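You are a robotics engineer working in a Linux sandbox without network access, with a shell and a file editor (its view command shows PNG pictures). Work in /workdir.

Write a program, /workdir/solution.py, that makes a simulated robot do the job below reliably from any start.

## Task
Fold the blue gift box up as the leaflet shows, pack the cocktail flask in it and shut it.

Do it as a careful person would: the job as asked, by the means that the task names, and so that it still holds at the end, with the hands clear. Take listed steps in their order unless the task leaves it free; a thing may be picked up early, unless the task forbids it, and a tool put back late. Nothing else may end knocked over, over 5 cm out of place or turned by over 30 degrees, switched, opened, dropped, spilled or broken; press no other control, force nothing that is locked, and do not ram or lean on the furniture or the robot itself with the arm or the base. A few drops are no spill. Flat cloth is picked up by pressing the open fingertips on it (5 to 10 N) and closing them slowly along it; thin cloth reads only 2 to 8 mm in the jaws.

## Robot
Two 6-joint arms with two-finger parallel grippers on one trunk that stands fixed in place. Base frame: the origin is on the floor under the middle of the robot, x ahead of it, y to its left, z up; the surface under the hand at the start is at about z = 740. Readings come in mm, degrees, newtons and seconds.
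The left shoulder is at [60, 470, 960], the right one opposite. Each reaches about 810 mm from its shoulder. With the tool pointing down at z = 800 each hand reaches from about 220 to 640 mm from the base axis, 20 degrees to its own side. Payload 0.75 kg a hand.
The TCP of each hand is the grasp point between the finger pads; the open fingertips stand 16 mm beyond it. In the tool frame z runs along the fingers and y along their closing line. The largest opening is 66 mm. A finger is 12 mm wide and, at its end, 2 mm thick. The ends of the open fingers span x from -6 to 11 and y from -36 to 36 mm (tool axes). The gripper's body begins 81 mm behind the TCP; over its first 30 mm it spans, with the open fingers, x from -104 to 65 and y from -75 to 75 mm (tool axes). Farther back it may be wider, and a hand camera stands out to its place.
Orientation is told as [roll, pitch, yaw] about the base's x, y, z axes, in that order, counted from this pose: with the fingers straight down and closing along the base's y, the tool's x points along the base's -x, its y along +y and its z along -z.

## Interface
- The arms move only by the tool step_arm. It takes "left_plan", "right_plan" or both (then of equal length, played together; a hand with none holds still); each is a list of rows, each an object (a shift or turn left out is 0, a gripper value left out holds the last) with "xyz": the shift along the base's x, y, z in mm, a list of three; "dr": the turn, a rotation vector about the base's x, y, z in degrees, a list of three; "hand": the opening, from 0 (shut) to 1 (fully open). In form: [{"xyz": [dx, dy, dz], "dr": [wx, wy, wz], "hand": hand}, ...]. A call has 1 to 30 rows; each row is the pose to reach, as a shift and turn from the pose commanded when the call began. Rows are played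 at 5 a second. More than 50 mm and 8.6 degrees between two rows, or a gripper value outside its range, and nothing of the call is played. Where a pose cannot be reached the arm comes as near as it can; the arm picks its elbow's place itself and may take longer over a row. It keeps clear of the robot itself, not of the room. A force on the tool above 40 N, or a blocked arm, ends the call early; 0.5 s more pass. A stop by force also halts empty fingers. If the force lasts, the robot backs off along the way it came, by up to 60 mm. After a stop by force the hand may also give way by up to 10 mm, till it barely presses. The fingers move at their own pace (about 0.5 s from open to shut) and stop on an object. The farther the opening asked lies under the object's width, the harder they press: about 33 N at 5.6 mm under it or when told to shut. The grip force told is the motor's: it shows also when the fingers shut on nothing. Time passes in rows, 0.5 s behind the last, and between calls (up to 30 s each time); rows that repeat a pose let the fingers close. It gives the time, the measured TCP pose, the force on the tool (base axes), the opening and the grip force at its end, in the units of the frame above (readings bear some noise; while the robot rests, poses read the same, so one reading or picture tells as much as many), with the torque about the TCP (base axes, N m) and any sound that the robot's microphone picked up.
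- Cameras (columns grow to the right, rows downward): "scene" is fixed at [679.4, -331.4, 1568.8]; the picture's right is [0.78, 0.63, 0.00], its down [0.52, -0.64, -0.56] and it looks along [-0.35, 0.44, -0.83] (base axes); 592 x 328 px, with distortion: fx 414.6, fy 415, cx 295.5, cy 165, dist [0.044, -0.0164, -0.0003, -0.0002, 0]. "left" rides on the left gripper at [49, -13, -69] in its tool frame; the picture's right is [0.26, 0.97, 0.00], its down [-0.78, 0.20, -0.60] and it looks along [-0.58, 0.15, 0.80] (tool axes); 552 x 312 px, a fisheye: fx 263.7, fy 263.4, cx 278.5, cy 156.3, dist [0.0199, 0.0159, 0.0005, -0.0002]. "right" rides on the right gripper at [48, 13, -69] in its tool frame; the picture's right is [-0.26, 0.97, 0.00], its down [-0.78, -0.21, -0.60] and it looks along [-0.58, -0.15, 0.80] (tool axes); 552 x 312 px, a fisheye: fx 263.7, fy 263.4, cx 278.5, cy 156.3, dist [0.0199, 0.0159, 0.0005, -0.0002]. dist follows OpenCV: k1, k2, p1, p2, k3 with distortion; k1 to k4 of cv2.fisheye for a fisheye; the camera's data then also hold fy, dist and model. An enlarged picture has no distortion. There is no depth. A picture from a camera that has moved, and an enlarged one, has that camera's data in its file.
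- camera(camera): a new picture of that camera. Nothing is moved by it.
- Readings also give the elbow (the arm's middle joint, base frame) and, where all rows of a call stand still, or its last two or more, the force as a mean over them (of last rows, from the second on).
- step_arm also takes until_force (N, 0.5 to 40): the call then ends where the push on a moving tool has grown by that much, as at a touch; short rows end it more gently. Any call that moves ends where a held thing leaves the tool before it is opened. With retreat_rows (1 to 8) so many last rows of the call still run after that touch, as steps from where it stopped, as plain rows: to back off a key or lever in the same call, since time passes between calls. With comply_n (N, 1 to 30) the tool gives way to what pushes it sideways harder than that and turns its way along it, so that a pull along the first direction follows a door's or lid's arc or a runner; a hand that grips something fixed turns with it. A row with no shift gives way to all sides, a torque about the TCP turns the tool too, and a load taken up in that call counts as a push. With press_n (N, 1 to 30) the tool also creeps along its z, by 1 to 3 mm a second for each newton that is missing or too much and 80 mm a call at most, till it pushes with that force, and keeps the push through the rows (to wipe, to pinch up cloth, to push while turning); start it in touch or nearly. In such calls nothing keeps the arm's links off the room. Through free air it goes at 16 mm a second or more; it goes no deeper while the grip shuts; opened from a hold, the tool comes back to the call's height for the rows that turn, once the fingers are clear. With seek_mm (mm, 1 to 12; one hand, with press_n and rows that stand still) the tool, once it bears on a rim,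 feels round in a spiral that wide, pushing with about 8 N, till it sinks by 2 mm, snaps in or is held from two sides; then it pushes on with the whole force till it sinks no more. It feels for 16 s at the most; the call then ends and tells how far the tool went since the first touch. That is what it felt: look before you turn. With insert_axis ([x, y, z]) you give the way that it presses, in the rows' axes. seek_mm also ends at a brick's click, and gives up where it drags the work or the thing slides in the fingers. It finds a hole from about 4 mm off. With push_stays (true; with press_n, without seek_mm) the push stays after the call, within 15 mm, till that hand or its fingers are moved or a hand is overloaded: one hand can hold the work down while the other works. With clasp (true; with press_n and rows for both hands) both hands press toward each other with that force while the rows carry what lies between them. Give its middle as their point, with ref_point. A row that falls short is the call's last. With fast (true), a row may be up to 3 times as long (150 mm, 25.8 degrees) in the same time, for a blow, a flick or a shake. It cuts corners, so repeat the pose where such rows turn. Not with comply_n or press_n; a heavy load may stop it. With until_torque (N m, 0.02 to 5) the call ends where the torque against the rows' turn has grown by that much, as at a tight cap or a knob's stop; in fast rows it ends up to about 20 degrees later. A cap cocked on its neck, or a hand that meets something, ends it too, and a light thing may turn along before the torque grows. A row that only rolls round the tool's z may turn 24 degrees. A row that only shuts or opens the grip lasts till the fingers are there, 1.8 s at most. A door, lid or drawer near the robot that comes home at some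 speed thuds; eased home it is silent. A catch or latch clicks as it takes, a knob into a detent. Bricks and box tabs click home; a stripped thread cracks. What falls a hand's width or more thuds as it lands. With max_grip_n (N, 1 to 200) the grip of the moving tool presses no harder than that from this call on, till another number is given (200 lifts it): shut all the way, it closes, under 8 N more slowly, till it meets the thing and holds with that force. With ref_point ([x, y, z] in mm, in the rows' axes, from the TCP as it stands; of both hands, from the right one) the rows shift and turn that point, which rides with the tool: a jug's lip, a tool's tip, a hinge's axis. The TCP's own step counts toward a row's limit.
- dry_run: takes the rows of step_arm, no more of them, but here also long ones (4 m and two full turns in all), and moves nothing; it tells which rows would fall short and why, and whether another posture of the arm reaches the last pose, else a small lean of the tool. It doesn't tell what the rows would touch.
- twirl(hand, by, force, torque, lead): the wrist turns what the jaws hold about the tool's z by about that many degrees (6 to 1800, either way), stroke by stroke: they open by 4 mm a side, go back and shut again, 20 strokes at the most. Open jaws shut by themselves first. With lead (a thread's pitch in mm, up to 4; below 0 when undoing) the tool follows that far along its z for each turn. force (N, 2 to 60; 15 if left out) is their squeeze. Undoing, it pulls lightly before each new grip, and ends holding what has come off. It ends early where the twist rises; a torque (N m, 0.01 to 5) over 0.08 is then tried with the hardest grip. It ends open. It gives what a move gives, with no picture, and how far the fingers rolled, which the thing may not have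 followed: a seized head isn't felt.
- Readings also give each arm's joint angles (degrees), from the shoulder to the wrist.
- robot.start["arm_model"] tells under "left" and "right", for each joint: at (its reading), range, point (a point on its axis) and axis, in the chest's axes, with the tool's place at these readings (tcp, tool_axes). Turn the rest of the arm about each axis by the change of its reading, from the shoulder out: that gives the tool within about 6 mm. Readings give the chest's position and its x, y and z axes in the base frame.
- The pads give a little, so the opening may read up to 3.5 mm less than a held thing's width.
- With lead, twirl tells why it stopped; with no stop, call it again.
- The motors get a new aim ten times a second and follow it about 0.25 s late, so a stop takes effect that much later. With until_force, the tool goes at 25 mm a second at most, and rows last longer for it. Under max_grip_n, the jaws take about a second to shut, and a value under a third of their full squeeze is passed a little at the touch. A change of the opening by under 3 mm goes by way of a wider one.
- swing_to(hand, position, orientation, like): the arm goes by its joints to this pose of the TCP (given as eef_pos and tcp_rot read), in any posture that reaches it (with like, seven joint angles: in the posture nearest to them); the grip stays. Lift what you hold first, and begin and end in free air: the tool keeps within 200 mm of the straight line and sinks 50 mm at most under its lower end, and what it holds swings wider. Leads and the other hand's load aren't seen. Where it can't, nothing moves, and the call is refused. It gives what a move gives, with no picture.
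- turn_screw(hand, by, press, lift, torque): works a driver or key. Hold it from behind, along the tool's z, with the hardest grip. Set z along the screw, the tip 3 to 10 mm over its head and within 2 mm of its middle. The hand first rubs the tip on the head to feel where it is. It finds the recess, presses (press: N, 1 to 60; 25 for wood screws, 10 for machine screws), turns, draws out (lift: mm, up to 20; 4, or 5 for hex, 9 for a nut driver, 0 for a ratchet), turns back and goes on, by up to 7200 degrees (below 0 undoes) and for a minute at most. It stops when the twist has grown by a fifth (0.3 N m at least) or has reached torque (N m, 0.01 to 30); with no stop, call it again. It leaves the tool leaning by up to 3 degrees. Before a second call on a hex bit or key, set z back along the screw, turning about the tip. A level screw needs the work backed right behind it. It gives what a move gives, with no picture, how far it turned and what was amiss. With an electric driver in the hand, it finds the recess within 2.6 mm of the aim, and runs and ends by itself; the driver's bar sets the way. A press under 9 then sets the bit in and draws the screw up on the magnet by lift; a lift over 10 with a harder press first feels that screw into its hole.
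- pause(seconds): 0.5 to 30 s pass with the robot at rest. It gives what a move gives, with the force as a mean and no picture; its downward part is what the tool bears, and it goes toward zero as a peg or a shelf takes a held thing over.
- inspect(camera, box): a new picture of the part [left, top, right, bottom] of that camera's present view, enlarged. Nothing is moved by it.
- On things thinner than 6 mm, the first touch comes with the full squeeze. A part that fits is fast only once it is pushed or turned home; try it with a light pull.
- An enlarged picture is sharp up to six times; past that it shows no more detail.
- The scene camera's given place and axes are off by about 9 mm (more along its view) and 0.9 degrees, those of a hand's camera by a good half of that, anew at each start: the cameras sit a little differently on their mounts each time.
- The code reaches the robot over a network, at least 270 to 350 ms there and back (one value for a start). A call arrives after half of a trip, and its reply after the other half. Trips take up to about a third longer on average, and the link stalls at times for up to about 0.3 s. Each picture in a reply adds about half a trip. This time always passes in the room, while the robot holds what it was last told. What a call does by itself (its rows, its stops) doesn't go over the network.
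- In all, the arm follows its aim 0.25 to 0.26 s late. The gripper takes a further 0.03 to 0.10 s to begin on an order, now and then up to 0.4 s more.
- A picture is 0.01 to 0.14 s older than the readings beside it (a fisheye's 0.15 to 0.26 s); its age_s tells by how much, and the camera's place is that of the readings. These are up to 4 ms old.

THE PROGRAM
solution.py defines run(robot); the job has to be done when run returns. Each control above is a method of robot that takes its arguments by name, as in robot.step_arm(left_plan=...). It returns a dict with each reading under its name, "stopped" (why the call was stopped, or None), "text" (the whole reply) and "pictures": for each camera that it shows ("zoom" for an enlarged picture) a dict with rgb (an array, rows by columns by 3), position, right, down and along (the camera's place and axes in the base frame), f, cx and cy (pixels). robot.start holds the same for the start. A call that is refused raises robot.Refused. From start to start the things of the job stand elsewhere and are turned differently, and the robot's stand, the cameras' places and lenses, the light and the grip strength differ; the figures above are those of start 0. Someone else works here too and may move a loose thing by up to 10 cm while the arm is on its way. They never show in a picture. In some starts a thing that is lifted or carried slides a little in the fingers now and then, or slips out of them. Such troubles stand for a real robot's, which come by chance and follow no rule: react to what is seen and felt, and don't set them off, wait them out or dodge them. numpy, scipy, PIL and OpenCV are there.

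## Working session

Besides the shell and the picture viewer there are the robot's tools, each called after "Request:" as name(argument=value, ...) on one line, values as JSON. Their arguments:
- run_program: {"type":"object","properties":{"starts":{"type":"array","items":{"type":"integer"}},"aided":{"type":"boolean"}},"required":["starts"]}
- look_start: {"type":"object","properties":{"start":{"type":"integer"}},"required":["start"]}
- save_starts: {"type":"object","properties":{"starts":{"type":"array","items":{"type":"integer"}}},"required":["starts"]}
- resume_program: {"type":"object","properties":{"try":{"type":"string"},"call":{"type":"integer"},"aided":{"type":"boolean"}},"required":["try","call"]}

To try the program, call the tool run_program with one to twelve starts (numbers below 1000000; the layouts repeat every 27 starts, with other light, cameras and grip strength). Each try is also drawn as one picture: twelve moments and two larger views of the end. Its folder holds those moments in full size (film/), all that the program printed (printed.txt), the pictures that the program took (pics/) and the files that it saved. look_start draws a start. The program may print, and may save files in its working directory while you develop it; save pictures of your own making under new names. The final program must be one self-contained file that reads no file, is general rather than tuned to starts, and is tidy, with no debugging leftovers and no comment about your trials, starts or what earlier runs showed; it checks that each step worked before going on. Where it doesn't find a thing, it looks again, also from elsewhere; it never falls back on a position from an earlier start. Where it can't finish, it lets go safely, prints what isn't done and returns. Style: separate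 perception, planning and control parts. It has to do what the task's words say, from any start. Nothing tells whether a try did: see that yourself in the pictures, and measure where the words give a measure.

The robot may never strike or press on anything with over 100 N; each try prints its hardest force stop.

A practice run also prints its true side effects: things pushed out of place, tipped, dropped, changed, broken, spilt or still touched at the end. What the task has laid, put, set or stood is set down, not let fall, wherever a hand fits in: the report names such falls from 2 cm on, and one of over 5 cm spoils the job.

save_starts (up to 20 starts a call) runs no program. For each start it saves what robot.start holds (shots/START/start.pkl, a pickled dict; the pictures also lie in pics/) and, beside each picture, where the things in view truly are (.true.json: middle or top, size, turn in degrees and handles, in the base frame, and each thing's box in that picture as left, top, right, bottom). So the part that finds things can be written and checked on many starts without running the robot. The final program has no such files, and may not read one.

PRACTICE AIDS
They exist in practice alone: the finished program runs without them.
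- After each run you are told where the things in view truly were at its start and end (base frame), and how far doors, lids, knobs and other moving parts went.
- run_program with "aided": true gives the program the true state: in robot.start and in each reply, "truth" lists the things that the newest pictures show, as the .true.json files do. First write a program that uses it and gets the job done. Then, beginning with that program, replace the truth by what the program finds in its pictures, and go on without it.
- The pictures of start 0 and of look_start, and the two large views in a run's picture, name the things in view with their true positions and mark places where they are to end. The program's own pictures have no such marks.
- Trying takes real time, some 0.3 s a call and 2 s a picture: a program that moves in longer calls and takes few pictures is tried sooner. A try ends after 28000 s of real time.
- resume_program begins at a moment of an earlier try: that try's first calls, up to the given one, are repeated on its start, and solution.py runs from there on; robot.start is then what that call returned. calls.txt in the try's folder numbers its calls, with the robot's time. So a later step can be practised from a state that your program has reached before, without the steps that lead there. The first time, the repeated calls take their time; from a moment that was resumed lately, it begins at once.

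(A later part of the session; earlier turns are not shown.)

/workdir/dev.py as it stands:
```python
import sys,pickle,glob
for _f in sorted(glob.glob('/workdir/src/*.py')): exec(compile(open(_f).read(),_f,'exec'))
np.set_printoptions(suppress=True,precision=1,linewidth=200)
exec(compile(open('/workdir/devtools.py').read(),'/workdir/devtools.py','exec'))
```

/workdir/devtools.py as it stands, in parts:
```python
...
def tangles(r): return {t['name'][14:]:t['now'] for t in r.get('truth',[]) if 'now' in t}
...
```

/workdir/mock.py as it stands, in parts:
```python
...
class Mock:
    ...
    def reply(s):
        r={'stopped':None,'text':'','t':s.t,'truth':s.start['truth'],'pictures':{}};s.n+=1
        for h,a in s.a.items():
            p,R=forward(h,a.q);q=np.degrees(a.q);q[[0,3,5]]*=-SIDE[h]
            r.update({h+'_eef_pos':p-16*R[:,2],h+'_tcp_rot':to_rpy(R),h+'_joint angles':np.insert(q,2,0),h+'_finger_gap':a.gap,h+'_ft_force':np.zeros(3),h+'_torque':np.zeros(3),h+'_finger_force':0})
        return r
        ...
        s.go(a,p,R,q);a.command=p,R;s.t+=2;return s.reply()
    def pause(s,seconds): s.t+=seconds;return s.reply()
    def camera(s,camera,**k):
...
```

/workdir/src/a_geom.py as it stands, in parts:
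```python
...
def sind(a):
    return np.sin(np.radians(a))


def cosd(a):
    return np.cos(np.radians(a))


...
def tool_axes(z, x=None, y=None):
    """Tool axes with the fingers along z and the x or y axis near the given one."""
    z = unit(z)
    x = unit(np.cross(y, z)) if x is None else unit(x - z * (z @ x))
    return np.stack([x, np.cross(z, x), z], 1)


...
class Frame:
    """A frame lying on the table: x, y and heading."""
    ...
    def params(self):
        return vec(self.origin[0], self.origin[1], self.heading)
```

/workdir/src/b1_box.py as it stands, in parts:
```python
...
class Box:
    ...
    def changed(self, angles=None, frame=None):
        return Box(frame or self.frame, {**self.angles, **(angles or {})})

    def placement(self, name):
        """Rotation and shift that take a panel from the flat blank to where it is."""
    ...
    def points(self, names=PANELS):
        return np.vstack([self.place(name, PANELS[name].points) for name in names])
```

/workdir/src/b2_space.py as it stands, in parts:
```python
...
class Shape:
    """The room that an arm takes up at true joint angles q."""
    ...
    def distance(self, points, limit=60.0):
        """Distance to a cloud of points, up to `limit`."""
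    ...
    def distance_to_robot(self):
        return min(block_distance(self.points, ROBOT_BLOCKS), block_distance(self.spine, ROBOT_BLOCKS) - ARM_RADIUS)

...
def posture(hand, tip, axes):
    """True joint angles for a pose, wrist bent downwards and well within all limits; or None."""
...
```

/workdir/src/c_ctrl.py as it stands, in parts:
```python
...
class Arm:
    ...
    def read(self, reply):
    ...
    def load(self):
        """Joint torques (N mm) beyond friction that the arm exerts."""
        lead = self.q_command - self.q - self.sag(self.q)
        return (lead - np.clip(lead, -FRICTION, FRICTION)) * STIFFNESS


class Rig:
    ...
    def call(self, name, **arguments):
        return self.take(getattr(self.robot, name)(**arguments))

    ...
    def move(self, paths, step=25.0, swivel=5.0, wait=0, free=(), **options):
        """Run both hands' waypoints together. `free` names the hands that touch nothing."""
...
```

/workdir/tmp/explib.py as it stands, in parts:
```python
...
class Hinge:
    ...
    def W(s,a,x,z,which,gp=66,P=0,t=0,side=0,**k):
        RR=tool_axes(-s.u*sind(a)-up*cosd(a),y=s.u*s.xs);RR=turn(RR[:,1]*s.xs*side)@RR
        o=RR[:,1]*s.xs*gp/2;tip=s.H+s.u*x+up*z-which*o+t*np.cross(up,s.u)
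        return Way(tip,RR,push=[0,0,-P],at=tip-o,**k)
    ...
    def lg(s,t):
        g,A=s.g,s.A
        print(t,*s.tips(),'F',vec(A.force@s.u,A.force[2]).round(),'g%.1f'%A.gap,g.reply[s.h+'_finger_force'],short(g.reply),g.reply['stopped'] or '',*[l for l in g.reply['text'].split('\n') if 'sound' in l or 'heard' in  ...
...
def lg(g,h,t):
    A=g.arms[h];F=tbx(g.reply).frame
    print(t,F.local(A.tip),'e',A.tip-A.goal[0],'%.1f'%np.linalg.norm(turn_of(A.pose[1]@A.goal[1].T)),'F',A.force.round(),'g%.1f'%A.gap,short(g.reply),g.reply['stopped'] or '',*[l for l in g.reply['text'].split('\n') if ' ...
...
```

Request:
run_program(starts=[9], aided=true)

```text
start 9: the program ran to its end; ended at 59 s after 27 calls; force stops 0; side effects: w box is still touched; picture: runs/032_start9/film.png
truly, at the start (base frame, mm): blue gift box middle [314.0, 98.0, 741.0], turned -86.0 degrees; cocktail flask middle [482.0, -138.0, 752.0], turned -127.0 degrees; blue gift box inside top [318.0, 98.0, 743.0], turned -86.0 degrees; blue gift box right inner wall middle [324.0, -73.0, 741.0], turned to 0.0 degrees (shut 90.0, open 0.0); blue gift box right wall top middle [322.0, -45.0, 741.0], turned to -0.0 degrees (shut 90.0, open 0.0); blue gift box right outer wall middle [321.0, -16.0, 741.0], turned to -0.0 degrees (shut 90.0, open 0.0); blue gift box left outer wall middle [307.0, 212.0, 741.0], turned to -0.0 degrees (shut 90.0, open 0.0); blue gift box right back ear middle [396.0, -5.0, 741.0], turned to 0.0 degrees (shut 90.0, open 0.0); blue gift box back wall middle [391.0, 102.0, 741.0], turned to -0.0 degrees (shut 90.0, open 0.0); blue gift box left back ear middle [382.0, 209.0, 741.0], turned to 0.0 degrees (shut 90.0, open 0.0); blue gift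 box left wall top middle [305.0, 240.0, 741.0], turned to -0.0 degrees (shut 90.0, open 0.0); blue gift box front wall middle [237.0, 93.0, 741.0], turned to 0.0 degrees (shut 90.0, open 0.0); blue gift box left front ear middle [231.0, 200.0, 741.0], turned to -0.0 degrees (shut 90.0, open 0.0); blue gift box right front ear middle [245.0, -14.0, 741.0], turned to -0.0 degrees (shut 90.0, open 0.0); blue gift box left inner wall middle [303.0, 268.0, 741.0], turned to 0.0 degrees (shut 90.0, open 0.0); blue gift box lid middle [466.0, 107.0, 741.0], turned to -0.0 degrees (shut 90.0, open 0.0)
truly, at the end (base frame, mm): blue gift box middle [311.0, 101.0, 741.0], turned -85.0 degrees; cocktail flask middle [482.0, -138.0, 752.0], turned -127.0 degrees; blue gift box inside top [315.0, 101.0, 743.0], turned -85.0 degrees; blue gift box right outer wall middle [322.0, -13.0, 742.0], turned to 0.2 degrees (shut 90.0, open 0.0); blue gift box left lid wing middle [419.0, 206.0, 820.0], turned to 1.2 degrees (shut 90.0, open 0.0); blue gift box right front ear middle [246.0, -13.0, 742.0], turned to 0.2 degrees (shut 90.0, open 0.0); blue gift box right wall top middle [324.0, -41.0, 742.0], turned to -0.0 degrees (shut 90.0, open 0.0); blue gift box front wall middle [235.0, 94.0, 742.0], turned to 0.1 degrees (shut 90.0, open 0.0); blue gift box left back ear middle [371.0, 214.0, 758.0], turned to -6.6 degrees (shut 90.0, open 0.0); blue gift box right back ear middle [388.0, 0.0, 760.0], turned to 0.1 degrees (shut 90.0, open 0.0); blue gift box right inner wall middle [327.0, -69.0, 742.0], turned to -0.0 degrees (shut 90.0, open 0.0); blue gift box back wall middle [379.0, 107.0, 761.0], turned to 49.6 degrees (shut 90.0, open 0.0); blue gift box left wall top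 middle [298.0, 243.0, 742.0], turned to -0.0 degrees (shut 90.0, open 0.0); blue gift box left inner wall middle [296.0, 271.0, 742.0], turned to -0.0 degrees (shut 90.0, open 0.0); blue gift box left outer wall middle [301.0, 215.0, 742.0], turned to 0.1 degrees (shut 90.0, open 0.0); blue gift box right lid wing middle [440.0, 18.0, 817.0], turned to -14.1 degrees (shut 90.0, open 0.0)
truly, parts that move: blue gift box right inner wall turns from 90 (shut) to 0 (open) degrees: 0 at the start, 0 to 0 on the way, -0 at the end; blue gift box right wall top turns from 90 (shut) to 0 (open) degrees: -0 at the start, -0 to -0 on the way, -0 at the end; blue gift box right outer wall turns from 90 (shut) to 0 (open) degrees: -0 at the start, -0 to 0.2 on the way, 0.2 at the end; blue gift box left outer wall turns from 90 (shut) to 0 (open) degrees: -0 at the start, -0 to 0.1 on the way, 0.1 at the end; blue gift box right back ear turns from 90 (shut) to 0 (open) degrees: 0 at the start, 0 to 0.1 on the way, 0.1 at the end; blue gift box back wall turns from 90 (shut) to 0 (open) degrees: -0 at the start, -0 to 103.6 on the way, 49.6 at the end; blue gift box left back ear turns from 90 (shut) to 0 (open) degrees: 0 at the start, -40.1 to 52.5 on the way, -6.6 at the end; blue gift box left wall top turns from 90 (shut) to 0 (open) degrees: -0 at the start, -0 to -0 on the way, -0 at the end
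tilt38 [30.4 -1.6 36.8] [-13.9  -1.6   3.9] F [10. 27.] g55.2 7.2 lbe=50 box 313 99 742 h4 t0 
open [42.9 -2.1 88.7] [-19.6  -2.1  67.2] F [-9. -4.] g66.1 0.2 lbe=21 box 313 98 742 h4 t0 
in [ 87.5 101.5  20.4] e [-1.  -0.3  0.2] 0.3 F [2. 0. 3.] g56.0 lbe=21 box 314 100 741 h3 t0 
grip [85.1 93.6 17.3] e [ 0.8 -1.7  1. ] 0.9 F [-2.  0.  8.] g2.2 lbe=52 box 314 100 741 h3 t0 
== grip t=43.5
(20, 52) [78.6 93.6 25.8] e [-1.1 -0.9 -0.3] 0.8 F [ 8. -4. -6.] g2.0 bw=18 lbe=52 box 313 100 741 h4 t0 
(45, 45) [67.1 96.  32.9] e [-0.8 -0.4 -0.9] 0.6 F [ 6. -2. -6.] g2.0 bw=43 lbe=44 box 313 100 741 h4 t0 
(70, 25) [58.8 99.2 34.7] e [ 0.1 -0.4 -0.4] 1.4 F [ 3. -3.  2.] g2.2 bw=67 lbe=25 box 313 100 741 h4 t0 
(90, 0) [ 55.2 100.9  34.5] e [ 0.7 -0.4 -0. ] 1.4 F [-4.  1.  6.] g2.2 bw=87 rlw=-2 box 313 100 741 h4 t0 
(100, -20) [56.  99.9 34.6] e [ 1.6  0.3 -0.4] 2.3 F [-2.  1.  2.] g2.5 bw=94 lbe=-19 rlw=-15 box 312 101 741 h5 t0 
(110, -40) [56.3 96.3 35.8] e [ 1.   0.7 -0.7] 2.1 F [ 0.  0. -7.] g2.5 bw=104 lbe=-40 rlw=-38 box 312 101 741 h5 t0 
off [ 84.4 140.3  83.8] e [ 1.5 -0.9  1.2] 0.6 F [ 1.  0. -6.] g39.5 bw=50 lbe=-7 llw=1 rlw=-14 box 311 101 741 h5 t0 
== off t=58.2
```

```bash
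cd /workdir
cat > tmp/eargrip.py <<'E'
exec(open('/workdir/dev.py').read())
def grip(box,name,sx,gam,flip,r=33,y=103):
    A,o=box.placement(name);z=-vec(sx*sind(gam),cosd(gam),0)
    return A@vec(sx*(51.5+r),y,1.5)+o,A@tool_axes(z,y=UP*flip)
TH=list(range(0,161,10));WS=list(range(-75,76,5))
def solve(wall,sx,F,flip,gam):
    M=np.full((len(TH),len(WS)),-99.);Q=np.zeros((len(TH),len(WS),6));why={}
    for i,th in enumerate(TH):
        for j,w in enumerate(WS):
            if (th<50 and w<0) or (th>130 and w>0): continue
            b=Box(F,{wall+' wall':th,'left %s ear'%wall:w,**({'back wall':88} if wall=='front' else {})});q=posture('left',*grip(b,'left %s ear'%wall,sx,gam,flip))
            if q is None: continue
            s=Shape('left',q,0);Q[i,j]=q
            m=[s.points[s.points@s.axes[:,2]<s.tip@s.axes[:,2]-30,2].min()-743,s.distance_to_robot()-5,s.distance(b.points(['left lid wing','lid']+['left back ear']*(wall=='front'))),*np.degrees(np.minimum(q-SAFE_MIN,SAFE_MAX-q))+3]
            M[i,j]=min(m);why[i,j]=int(np.argmin(m))
    V=np.full_like(M,-99);V[0]=np.where(np.array(WS)>=45,M[0],-99);P={}
    for i in range(1,len(TH)):
        for j in range(len(WS)):
            c=[(min(V[i-1,k],M[i,j]),-abs(k-j),k) for k in range(max(0,j-1),min(len(WS),j+7)) if np.abs(Q[i,j]-Q[i-1,k]).max()<.7]
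            if c: V[i,j],_,P[i,j]=max(c)
    j=int(V[-1].argmax());best=V[-1,j];out=[]
    if best<0: return
    for i in range(len(TH)-1,-1,-1):
        out.append((WS[j],M[i,j],why[i,j],np.degrees(Q[i,j,5])));j=P.get((i,j))
    out=out[::-1];k=int(np.argmin([o[1] for o in out]))
    print(wall,F.params(),flip,gam,'m%.0f@%d/%d'%(best,TH[k],out[k][2]),[o[0] for o in out],'q5 %.0f %.0f'%(out[0][3],out[-1][3]),flush=True)
wall=sys.argv[1]
for x in ((400,420,440) if wall=='front' else (320,345)):
  for flip in(1,-1):
    for gam in(15,25,30,35,45): solve(wall,-1 if wall=='front' else 1,Frame(x,95,0),flip,gam)
E
(python3 tmp/eargrip.py front > tmp/f.txt & python3 tmp/eargrip.py back > tmp/b.txt; wait); cat tmp/f.txt tmp/b.txt
```

```text
back [320.  95.   0.] 1 35 m3@0/8 [50, 40, 30, 25, 15, 10, 10, 10, 10, -20, -50, -75, -75, -75, -75, -75, -75] q5 -166 -63
back [320.  95.   0.] -1 25 m7@90/0 [60, 45, 40, 35, 30, 20, 15, 15, 15, -5, -35, -65, -75, -75, -75, -75, -75] q5 6 146
back [320.  95.   0.] -1 30 m11@160/7 [55, 45, 35, 30, 25, 20, 15, 15, 15, -15, -45, -75, -75, -75, -75, -75, -75] q5 11 135
back [320.  95.   0.] -1 35 m4@160/1 [60, 45, 35, 30, 20, 15, 15, 15, -15, -45, -75, -75, -75, -75, -75, -75, -75] q5 3 117
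back [345.  95.   0.] -1 25 m7@90/0 [55, 45, 40, 35, 30, 20, 15, 15, 15, 5, -25, -55, -75, -75, -75, -75, -75] q5 10 148
back [345.  95.   0.] -1 30 m13@160/7 [60, 45, 35, 30, 25, 20, 15, 15, 15, -15, -45, -75, -75, -75, -75, -75, -75] q5 3 139
back [345.  95.   0.] -1 35 m8@160/7 [60, 45, 35, 30, 20, 15, 15, 15, -15, -45, -70, -75, -75, -75, -75, -75, -75] q5 1 124
```

```bash
cd /workdir && grep -n "43.5 s" runs/032_start9/calls.txt; cat >> mock.py <<'E'
E
python3 - <<'E'
s=open('/workdir/mock.py').read()
s=s.replace("    def pause(s","""    def restore(s,g):
        for h,a in g.arms.items(): vars(s.a[h]).update(copy.deepcopy(vars(a)))
        g.reply=s.reply()
    def pause(s""")
open('/workdir/mock.py','w').write(s)
E
cat > solution.py <<'E'
exec(open('/workdir/tmp/explib.py').read())
def run(robot):
    g=Rig(robot);load(g,'032','grip');b=tbx(g.reply);n='left back ear'
    G=lambda w,**k:grip(b.changed({'back wall':0,n:w}),n,1,30,-1,**k)
    cur=[55]
    def to(w):
        g.move({L:[G(x) for x in np.linspace(cur[0],w,8)[1:]]},swivel=6);cur[0]=w
    def read(t,w):
        to(w);g.move({L:G(w,gap=36,rows=3)});print(t,tangles(g.reply).get(n));g.move({L:G(w,gap=0,rows=3)})
    to(122);lg(g,L,'a');read('once',62)
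    to(122);read('twice',62)
    to(44);lg(g,L,'rev');read('reversed',60)
    to(122);read('again',80)
    to(122);g.call('pause',seconds=5);read('5s',80)
    to(122);g.call('pause',seconds=30);read('30s',80)
    to(122);g.call('pause',seconds=30);g.call('pause',seconds=30);read('60s',80)
    to(50);lg(g,L,'rev');read('reversed',70)
    to(122);read('again',90)
E
python3 mock.py 9 | tail -3
```

```text
19:19 43.5 s step_arm
Traceback (most recent call last):
  File "/workdir/mock.py", line 46, in <module>
    m=Mock(st);runpy.run_path(sys.argv[2] if len(sys.argv)>2 else '/workdir/solution.py')['run'](m);print('MOCK done: %d calls %.0f s'%(m.n,m.t))
               ~~~~~~~~~~~~~~~~~~~~~~~~~~~~~~~~~~~~~~~~~~~~~~~~~~~~~~~~~~~~~~~~~~~~~~~~~~~~~~~~~^^^
  File "/workdir/solution.py", line 10, in run
    to(122);lg(g,L,'a');read('once',62)
    ~~^^^^^
  File "/workdir/solution.py", line 7, in to
    g.move({L:[G(x) for x in np.linspace(cur[0],w,8)[1:]]},swivel=6);cur[0]=w
    ~~~~~~^^^^^^^^^^^^^^^^^^^^^^^^^^^^^^^^^^^^^^^^^^^^^^^^^^^^^^^^^^
  File "/workdir/devtools.py", line 29, in _rmove
    r=_move(g,*a,**k)
  File "/workdir/src/c_ctrl.py", line 162, in move
    commands = arm.commands(part, hand in free)
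  File "/workdir/src/c_ctrl.py", line 82, in commands
    q = self.joints_for(tip, axes, last)
  File "/workdir/src/c_ctrl.py", line 75, in joints_for
    raise Trouble("the %s arm cannot reach %s" % (self.hand, np.round(tip)))
<run_path>.Trouble: the left arm cannot reach [393. 178. 757.]
```

```bash
cd /workdir && cat > solution.py <<'E'
exec(open('/workdir/tmp/explib.py').read())
def run(robot):
    g=Rig(robot);load(g,'032','grip');b=tbx(g.reply);n='left back ear'
    G=lambda w,**k:grip(b.changed({'back wall':0,n:w}),n,1,30,-1,**k)
    g.move({L:[G(70),G(85),G(85,gap=66,rows=2)]});E=Hinge(g,L,(72,85),(0,1))
    g.move({L:E.W(0,0,22,0)})
    def to(w,s):
        z=22 if w<130 else 18;g.move({L:E.W(0,(z-1.5)/np.tan(np.radians(w))+s*2,z,s)},step=15);print('  at',tangles(g.reply).get(n),end=' ')
    def read(t): g.move({L:E.W(0,8,22,0)},step=15);print(t,tangles(g.reply).get(n))
    to(125,1);read('once')
    to(125,1);read('twice')
    to(42,-1);read('reversed')
    to(125,1);read('again')
    to(125,1);g.call('pause',seconds=4);read('5s')
    to(125,1);g.call('pause',seconds=20);read('20s')
    to(125,1);g.call('pause',seconds=30);g.call('pause',seconds=30);read('60s')
    to(42,-1);read('reversed')
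    to(125,1);read('again')
E
python3 mock.py 9 | tail -1
```

```text
MOCK done: 25 calls 119 s
```

Request:
resume_program(try="runs/032_start9", call=19, aided=true)

```text
start 9: the program crashed; ended at 44 s after 0 calls; force stops 0; side effects: w box is still touched; w box left back ear is still touched; picture: runs/033_start9/film.png
truly, at the start (base frame, mm): blue gift box middle [314.0, 98.0, 741.0], turned -86.0 degrees; cocktail flask middle [482.0, -138.0, 752.0], turned -127.0 degrees; blue gift box inside top [318.0, 98.0, 743.0], turned -86.0 degrees; blue gift box right inner wall middle [324.0, -73.0, 741.0], turned to 0.0 degrees (shut 90.0, open 0.0); blue gift box right wall top middle [322.0, -45.0, 741.0], turned to -0.0 degrees (shut 90.0, open 0.0); blue gift box right outer wall middle [321.0, -16.0, 741.0], turned to -0.0 degrees (shut 90.0, open 0.0); blue gift box left outer wall middle [307.0, 212.0, 741.0], turned to -0.0 degrees (shut 90.0, open 0.0); blue gift box right back ear middle [396.0, -5.0, 741.0], turned to 0.0 degrees (shut 90.0, open 0.0); blue gift box back wall middle [391.0, 102.0, 741.0], turned to -0.0 degrees (shut 90.0, open 0.0); blue gift box left back ear middle [382.0, 209.0, 741.0], turned to 0.0 degrees (shut 90.0, open 0.0); blue gift box left wall top middle [305.0, 240.0, 741.0], turned to -0.0 degrees (shut 90.0, open 0.0); blue gift box front wall middle [237.0, 93.0, 741.0], turned to 0.0 degrees (shut 90.0, open 0.0); blue gift box left front ear middle [231.0, 200.0, 741.0], turned to -0.0 degrees (shut 90.0, open 0.0); blue gift box right front ear middle [245.0, -14.0, 741.0], turned to -0.0 degrees (shut 90.0, open 0.0); blue gift box left inner wall middle [303.0, 268.0, 741.0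], turned to 0.0 degrees (shut 90.0, open 0.0); blue gift box lid middle [466.0, 107.0, 741.0], turned to -0.0 degrees (shut 90.0, open 0.0)
truly, at the end (base frame, mm): blue gift box middle [314.0, 100.0, 741.0], turned -87.0 degrees; cocktail flask middle [482.0, -138.0, 752.0], turned -127.0 degrees; blue gift box inside top [318.0, 100.0, 743.0], turned -87.0 degrees; blue gift box left back ear middle [384.0, 203.0, 759.0], turned to 52.5 degrees (shut 90.0, open 0.0); blue gift box right outer wall middle [321.0, -14.0, 742.0], turned to 0.2 degrees (shut 90.0, open 0.0); blue gift box left lid wing middle [462.0, 204.0, 742.0], turned to 0.3 degrees (shut 90.0, open 0.0); blue gift box right front ear middle [245.0, -12.0, 742.0], turned to 0.0 degrees (shut 90.0, open 0.0); blue gift box right wall top middle [323.0, -43.0, 742.0], turned to -0.0 degrees (shut 90.0, open 0.0); blue gift box front wall middle [238.0, 95.0, 742.0], turned to 0.0 degrees (shut 90.0, open 0.0); blue gift box left outer wall middle [307.0, 214.0, 742.0], turned to 0.1 degrees (shut 90.0, open 0.0); blue gift box left wall top middle [306.0, 242.0, 742.0], turned to -0.0 degrees (shut 90.0, open 0.0); blue gift box right back ear middle [396.0, -3.0, 742.0], turned to 0.1 degrees (shut 90.0, open 0.0); blue gift box right inner wall middle [324.0, -71.0, 742.0], turned to -0.0 degrees (shut 90.0, open 0.0); blue gift box back wall middle [391.0, 104.0, 741.0], turned to -0.0 degrees (shut 90.0, open 0.0); blue gift box left inner wall middle [304.0, 270.0, 742.0], turned to -0.0 degrees (shut 90.0, open 0.0); blue gift box lid middle [466.0, 109.0, 741.0], turned to 0.0 degrees (shut 90.0, open 0.0)
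truly, parts that move: blue gift box right inner wall turns from 90 (shut) to 0 (open) degrees: 0 at the start, 0 to 0 on the way, -0 at the end; blue gift box right wall top turns from 90 (shut) to 0 (open) degrees: -0 at the start, -0 to -0 on the way, -0 at the end; blue gift box right outer wall turns from 90 (shut) to 0 (open) degrees: -0 at the start, -0 to 0.2 on the way, 0.2 at the end; blue gift box left outer wall turns from 90 (shut) to 0 (open) degrees: -0 at the start, -0 to 0.1 on the way, 0.1 at the end; blue gift box right back ear turns from 90 (shut) to 0 (open) degrees: 0 at the start, 0 to 0.1 on the way, 0.1 at the end; blue gift box back wall turns from 90 (shut) to 0 (open) degrees: -0 at the start, -0 to 0.1 on the way, -0 at the end; blue gift box left back ear turns from 90 (shut) to 0 (open) degrees: 0 at the start, 0 to 52.5 on the way, 52.5 at the end; blue gift box left wall top turns from 90 (shut) to 0 (open) degrees: -0 at the start, -0 to -0 on the way, -0 at the end
Traceback (most recent call last):
  File "solution.py", line 3, in run
    g=Rig(robot);load(g,'032','grip');b=tbx(g.reply);n='left back ear'
                 ~~~~^^^^^^^^^^^^^^^^
  File "/workdir/devtools.py", line 51, in load
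    if hasattr(g.robot,'restore'): g.robot.restore(g)
                                   ~~~~~~~~~~~~~~~^^^
TypeError: Robot.__getattr__.<locals>.call() takes 0 positional arguments but 1 was given
```

```bash
cd /workdir; ls; ls src tmp runs; cat devtools.py; cat solution.py
```

```text
__pycache__
dev.py
devtools.py
kin0.py
lib0.py
mock.py
pics
runs
shots
solution.py
src
start0
tmp
vis0.py
runs:
003_start1
004_start18
004_start23
005_start23
006_start15
007_start25
008_start21
008_start25
008_start9
009_start25
010_start25
011_start25
012_start25
013_start25
014_start25
015_start25
016_start25
017_start25
018_start25
019_start25
020_start25
021_start25
022_start25
023_start25
024_start25
025_start25
026_start25
027_start25
028_start25
029_start25
030_start9
031_start9
032_start9
033_start9

src:
a_geom.py
b1_box.py
b2_space.py
c_ctrl.py

tmp:
a.png
b.png
b.txt
cal.py
eargrip.py
exp25.py
explib.py
f.txt
g.png
geo.py
grid.py
id.py
id2.py
id3.py
kp.py
m0.png
m1.png
m2.png
maps.py
mont.py
pnp.pkl
pnp.py
rect.png
rect.py
sil.py
stiff.py
stiff2.py
tab.py
CAL={25:([-0.33,0.92,-0.94,3.01,2.11,-2.1],[-0.95,-0.3,0.15,3.73,-0.64,3.24]),9:([1.22,-0.17,0.11,-4.5,-0.7,2.25],[-1.37,-0.16,-0.67,3.49,2.33,-0.33]),21:([0.62,0.06,0.02,-1.69,0.17,3.87],[0.77,0.01,-0.09,-1.29,-0.48,2.37])}
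def setcal(g,s):
    for h,o in zip(HANDS,CAL[s]): g.arms[h].offset=np.radians(o);g.arms[h].restart(g.arms[h].command)
def tangles(r): return {t['name'][14:]:t['now'] for t in r.get('truth',[]) if 'now' in t}
def tbox(r):
    for t in r.get('truth',[]):
        if t['name']=='blue gift box': return t
def tframe(r):
    t=tbox(r);return Frame(*t['centre'][:2],t['yaw']+90)
def short(r):
    t=tbox(r)
    return ' '.join(''.join(w[0] for w in k.split())+'=%.0f'%v for k,v in sorted(tangles(r).items()) if abs(v)>1)+(' box %.0f %.0f %.0f h%.0f t%.0f'%(*t['centre'],t['yaw']+90,t['tilt']) if t else '')
def log(g,h,B,tag=''):
    a=g.arms[h];L=g.reply
    print(tag,h[0],B.local(a.tip),'e',B.local(a.tip)-B.local(a.goal[0]),'F',(a.force@B.axes).round(),'g%.0f'%a.gap,short(L),*[l for l in L['text'].split('\n') if 'sound' in l or 'heard' in l or 'short' in l],L['stopped'] or '')
def zoom(g,P,size=120):
    c=SCENE[0];d=np.array(P)-c['position'];z=d@c['along'];u=c['cx']+c['f']*(d@c['right'])/z;v=c['cy']+c['f']*(d@c['down'])/z
    w=size/z*c['f'];hh=w*328/592
    u=np.clip(u,w,592-w);v=np.clip(v,hh,328-hh)
    return g.call('inspect',camera='scene',box=[int(u-w),int(v-hh),int(u+w),int(v+hh)])
SCENE=[None]
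LOG=[]
def rec(g):
    for h,a in g.arms.items(): LOG.append(dict(h=h,q=a.q.copy(),qc=a.q_command.copy(),qg=a.q_goal.copy(),F=np.array(g.reply[h+'_ft_force']),T=np.array(g.reply[h+'_torque']),t=g.reply['t']))
    pickle.dump(LOG,open('log.pkl','wb'))

_move=Rig.move
def _rmove(g,*a,**k):
    r=_move(g,*a,**k)
    if r: rec(g)
    return r
Rig.move=_rmove

MID={'base':(0,0),'back wall':(77,0),'front wall':(-76.8,0),'lid':(152.3,0),'tuck flap':(224.3,0)}
for _n,_s in SIDE.items():
    for _k,_v in{'back ear':(75.6,107.15),'front ear':(-75.7,107.15),'inner wall':(0,170.9),'lid wing':(153.4,95.25),'outer wall':(0,114.05),'wall top':(0,142.9)}.items(): MID[_n+' '+_k]=(_v[0],_s*_v[1])
KNOWN={}
def tbx(r):
    KNOWN.update(tangles(r));F=tframe(r);T={t['name'][14:] or 'base':t['centre'] for t in r['truth'] if t['name'].startswith('blue') and 'centre' in t}
    b0=Box(Frame(0,0,0),KNOWN);ks=[k for k in T if k in MID]
    a=np.array([b0.place(k,(*MID[k],1.5))[:2] for k in ks]);b=np.array([T[k][:2] for k in ks],float)
    if len(ks)<4: return Box(F,KNOWN)
    th=np.angle(((b-b.mean(0))@[1,1j]*np.conj((a-a.mean(0))@[1,1j])).sum())
    return Box(Frame(*(b.mean(0)-rot_z(th)[:2,:2]@a.mean(0)),np.degrees(th)),KNOWN)
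import os
def save(g,name,extra=None):
    pickle.dump(dict(t=g.reply['t'],arms={h:vars(a) for h,a in g.arms.items()},known=KNOWN,extra=extra),open('ck_%s.pkl'%name,'wb'));print('== %s t=%.1f'%(name,g.reply['t']))
def load(g,run,name):
    d=pickle.load(open(glob.glob('/workdir/runs/%s*/ck_%s.pkl'%(run,name))[0],'rb'));KNOWN.update(d['known'])
    for h,a in g.arms.items(): vars(a).update(d['arms'][h])
    if hasattr(g.robot,'restore'): g.robot.restore(g)
    return d['extra']
exec(open('/workdir/tmp/explib.py').read())
def run(robot):
    g=Rig(robot);load(g,'032','grip');b=tbx(g.reply);n='left back ear'
    G=lambda w,**k:grip(b.changed({'back wall':0,n:w}),n,1,30,-1,**k)
    g.move({L:[G(70),G(85),G(85,gap=66,rows=2)]});E=Hinge(g,L,(72,85),(0,1))
    g.move({L:E.W(0,0,22,0)})
    def to(w,s):
        z=22 if w<130 else 18;g.move({L:E.W(0,(z-1.5)/np.tan(np.radians(w))+s*2,z,s)},step=15);print('  at',tangles(g.reply).get(n),end=' ')
    def read(t): g.move({L:E.W(0,8,22,0)},step=15);print(t,tangles(g.reply).get(n))
    to(125,1);read('once')
    to(125,1);read('twice')
    to(42,-1);read('reversed')
    to(125,1);read('again')
    to(125,1);g.call('pause',seconds=4);read('5s')
    to(125,1);g.call('pause',seconds=20);read('20s')
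    to(125,1);g.call('pause',seconds=30);g.call('pause',seconds=30);read('60s')
    to(42,-1);read('reversed')
    to(125,1);read('again')
```

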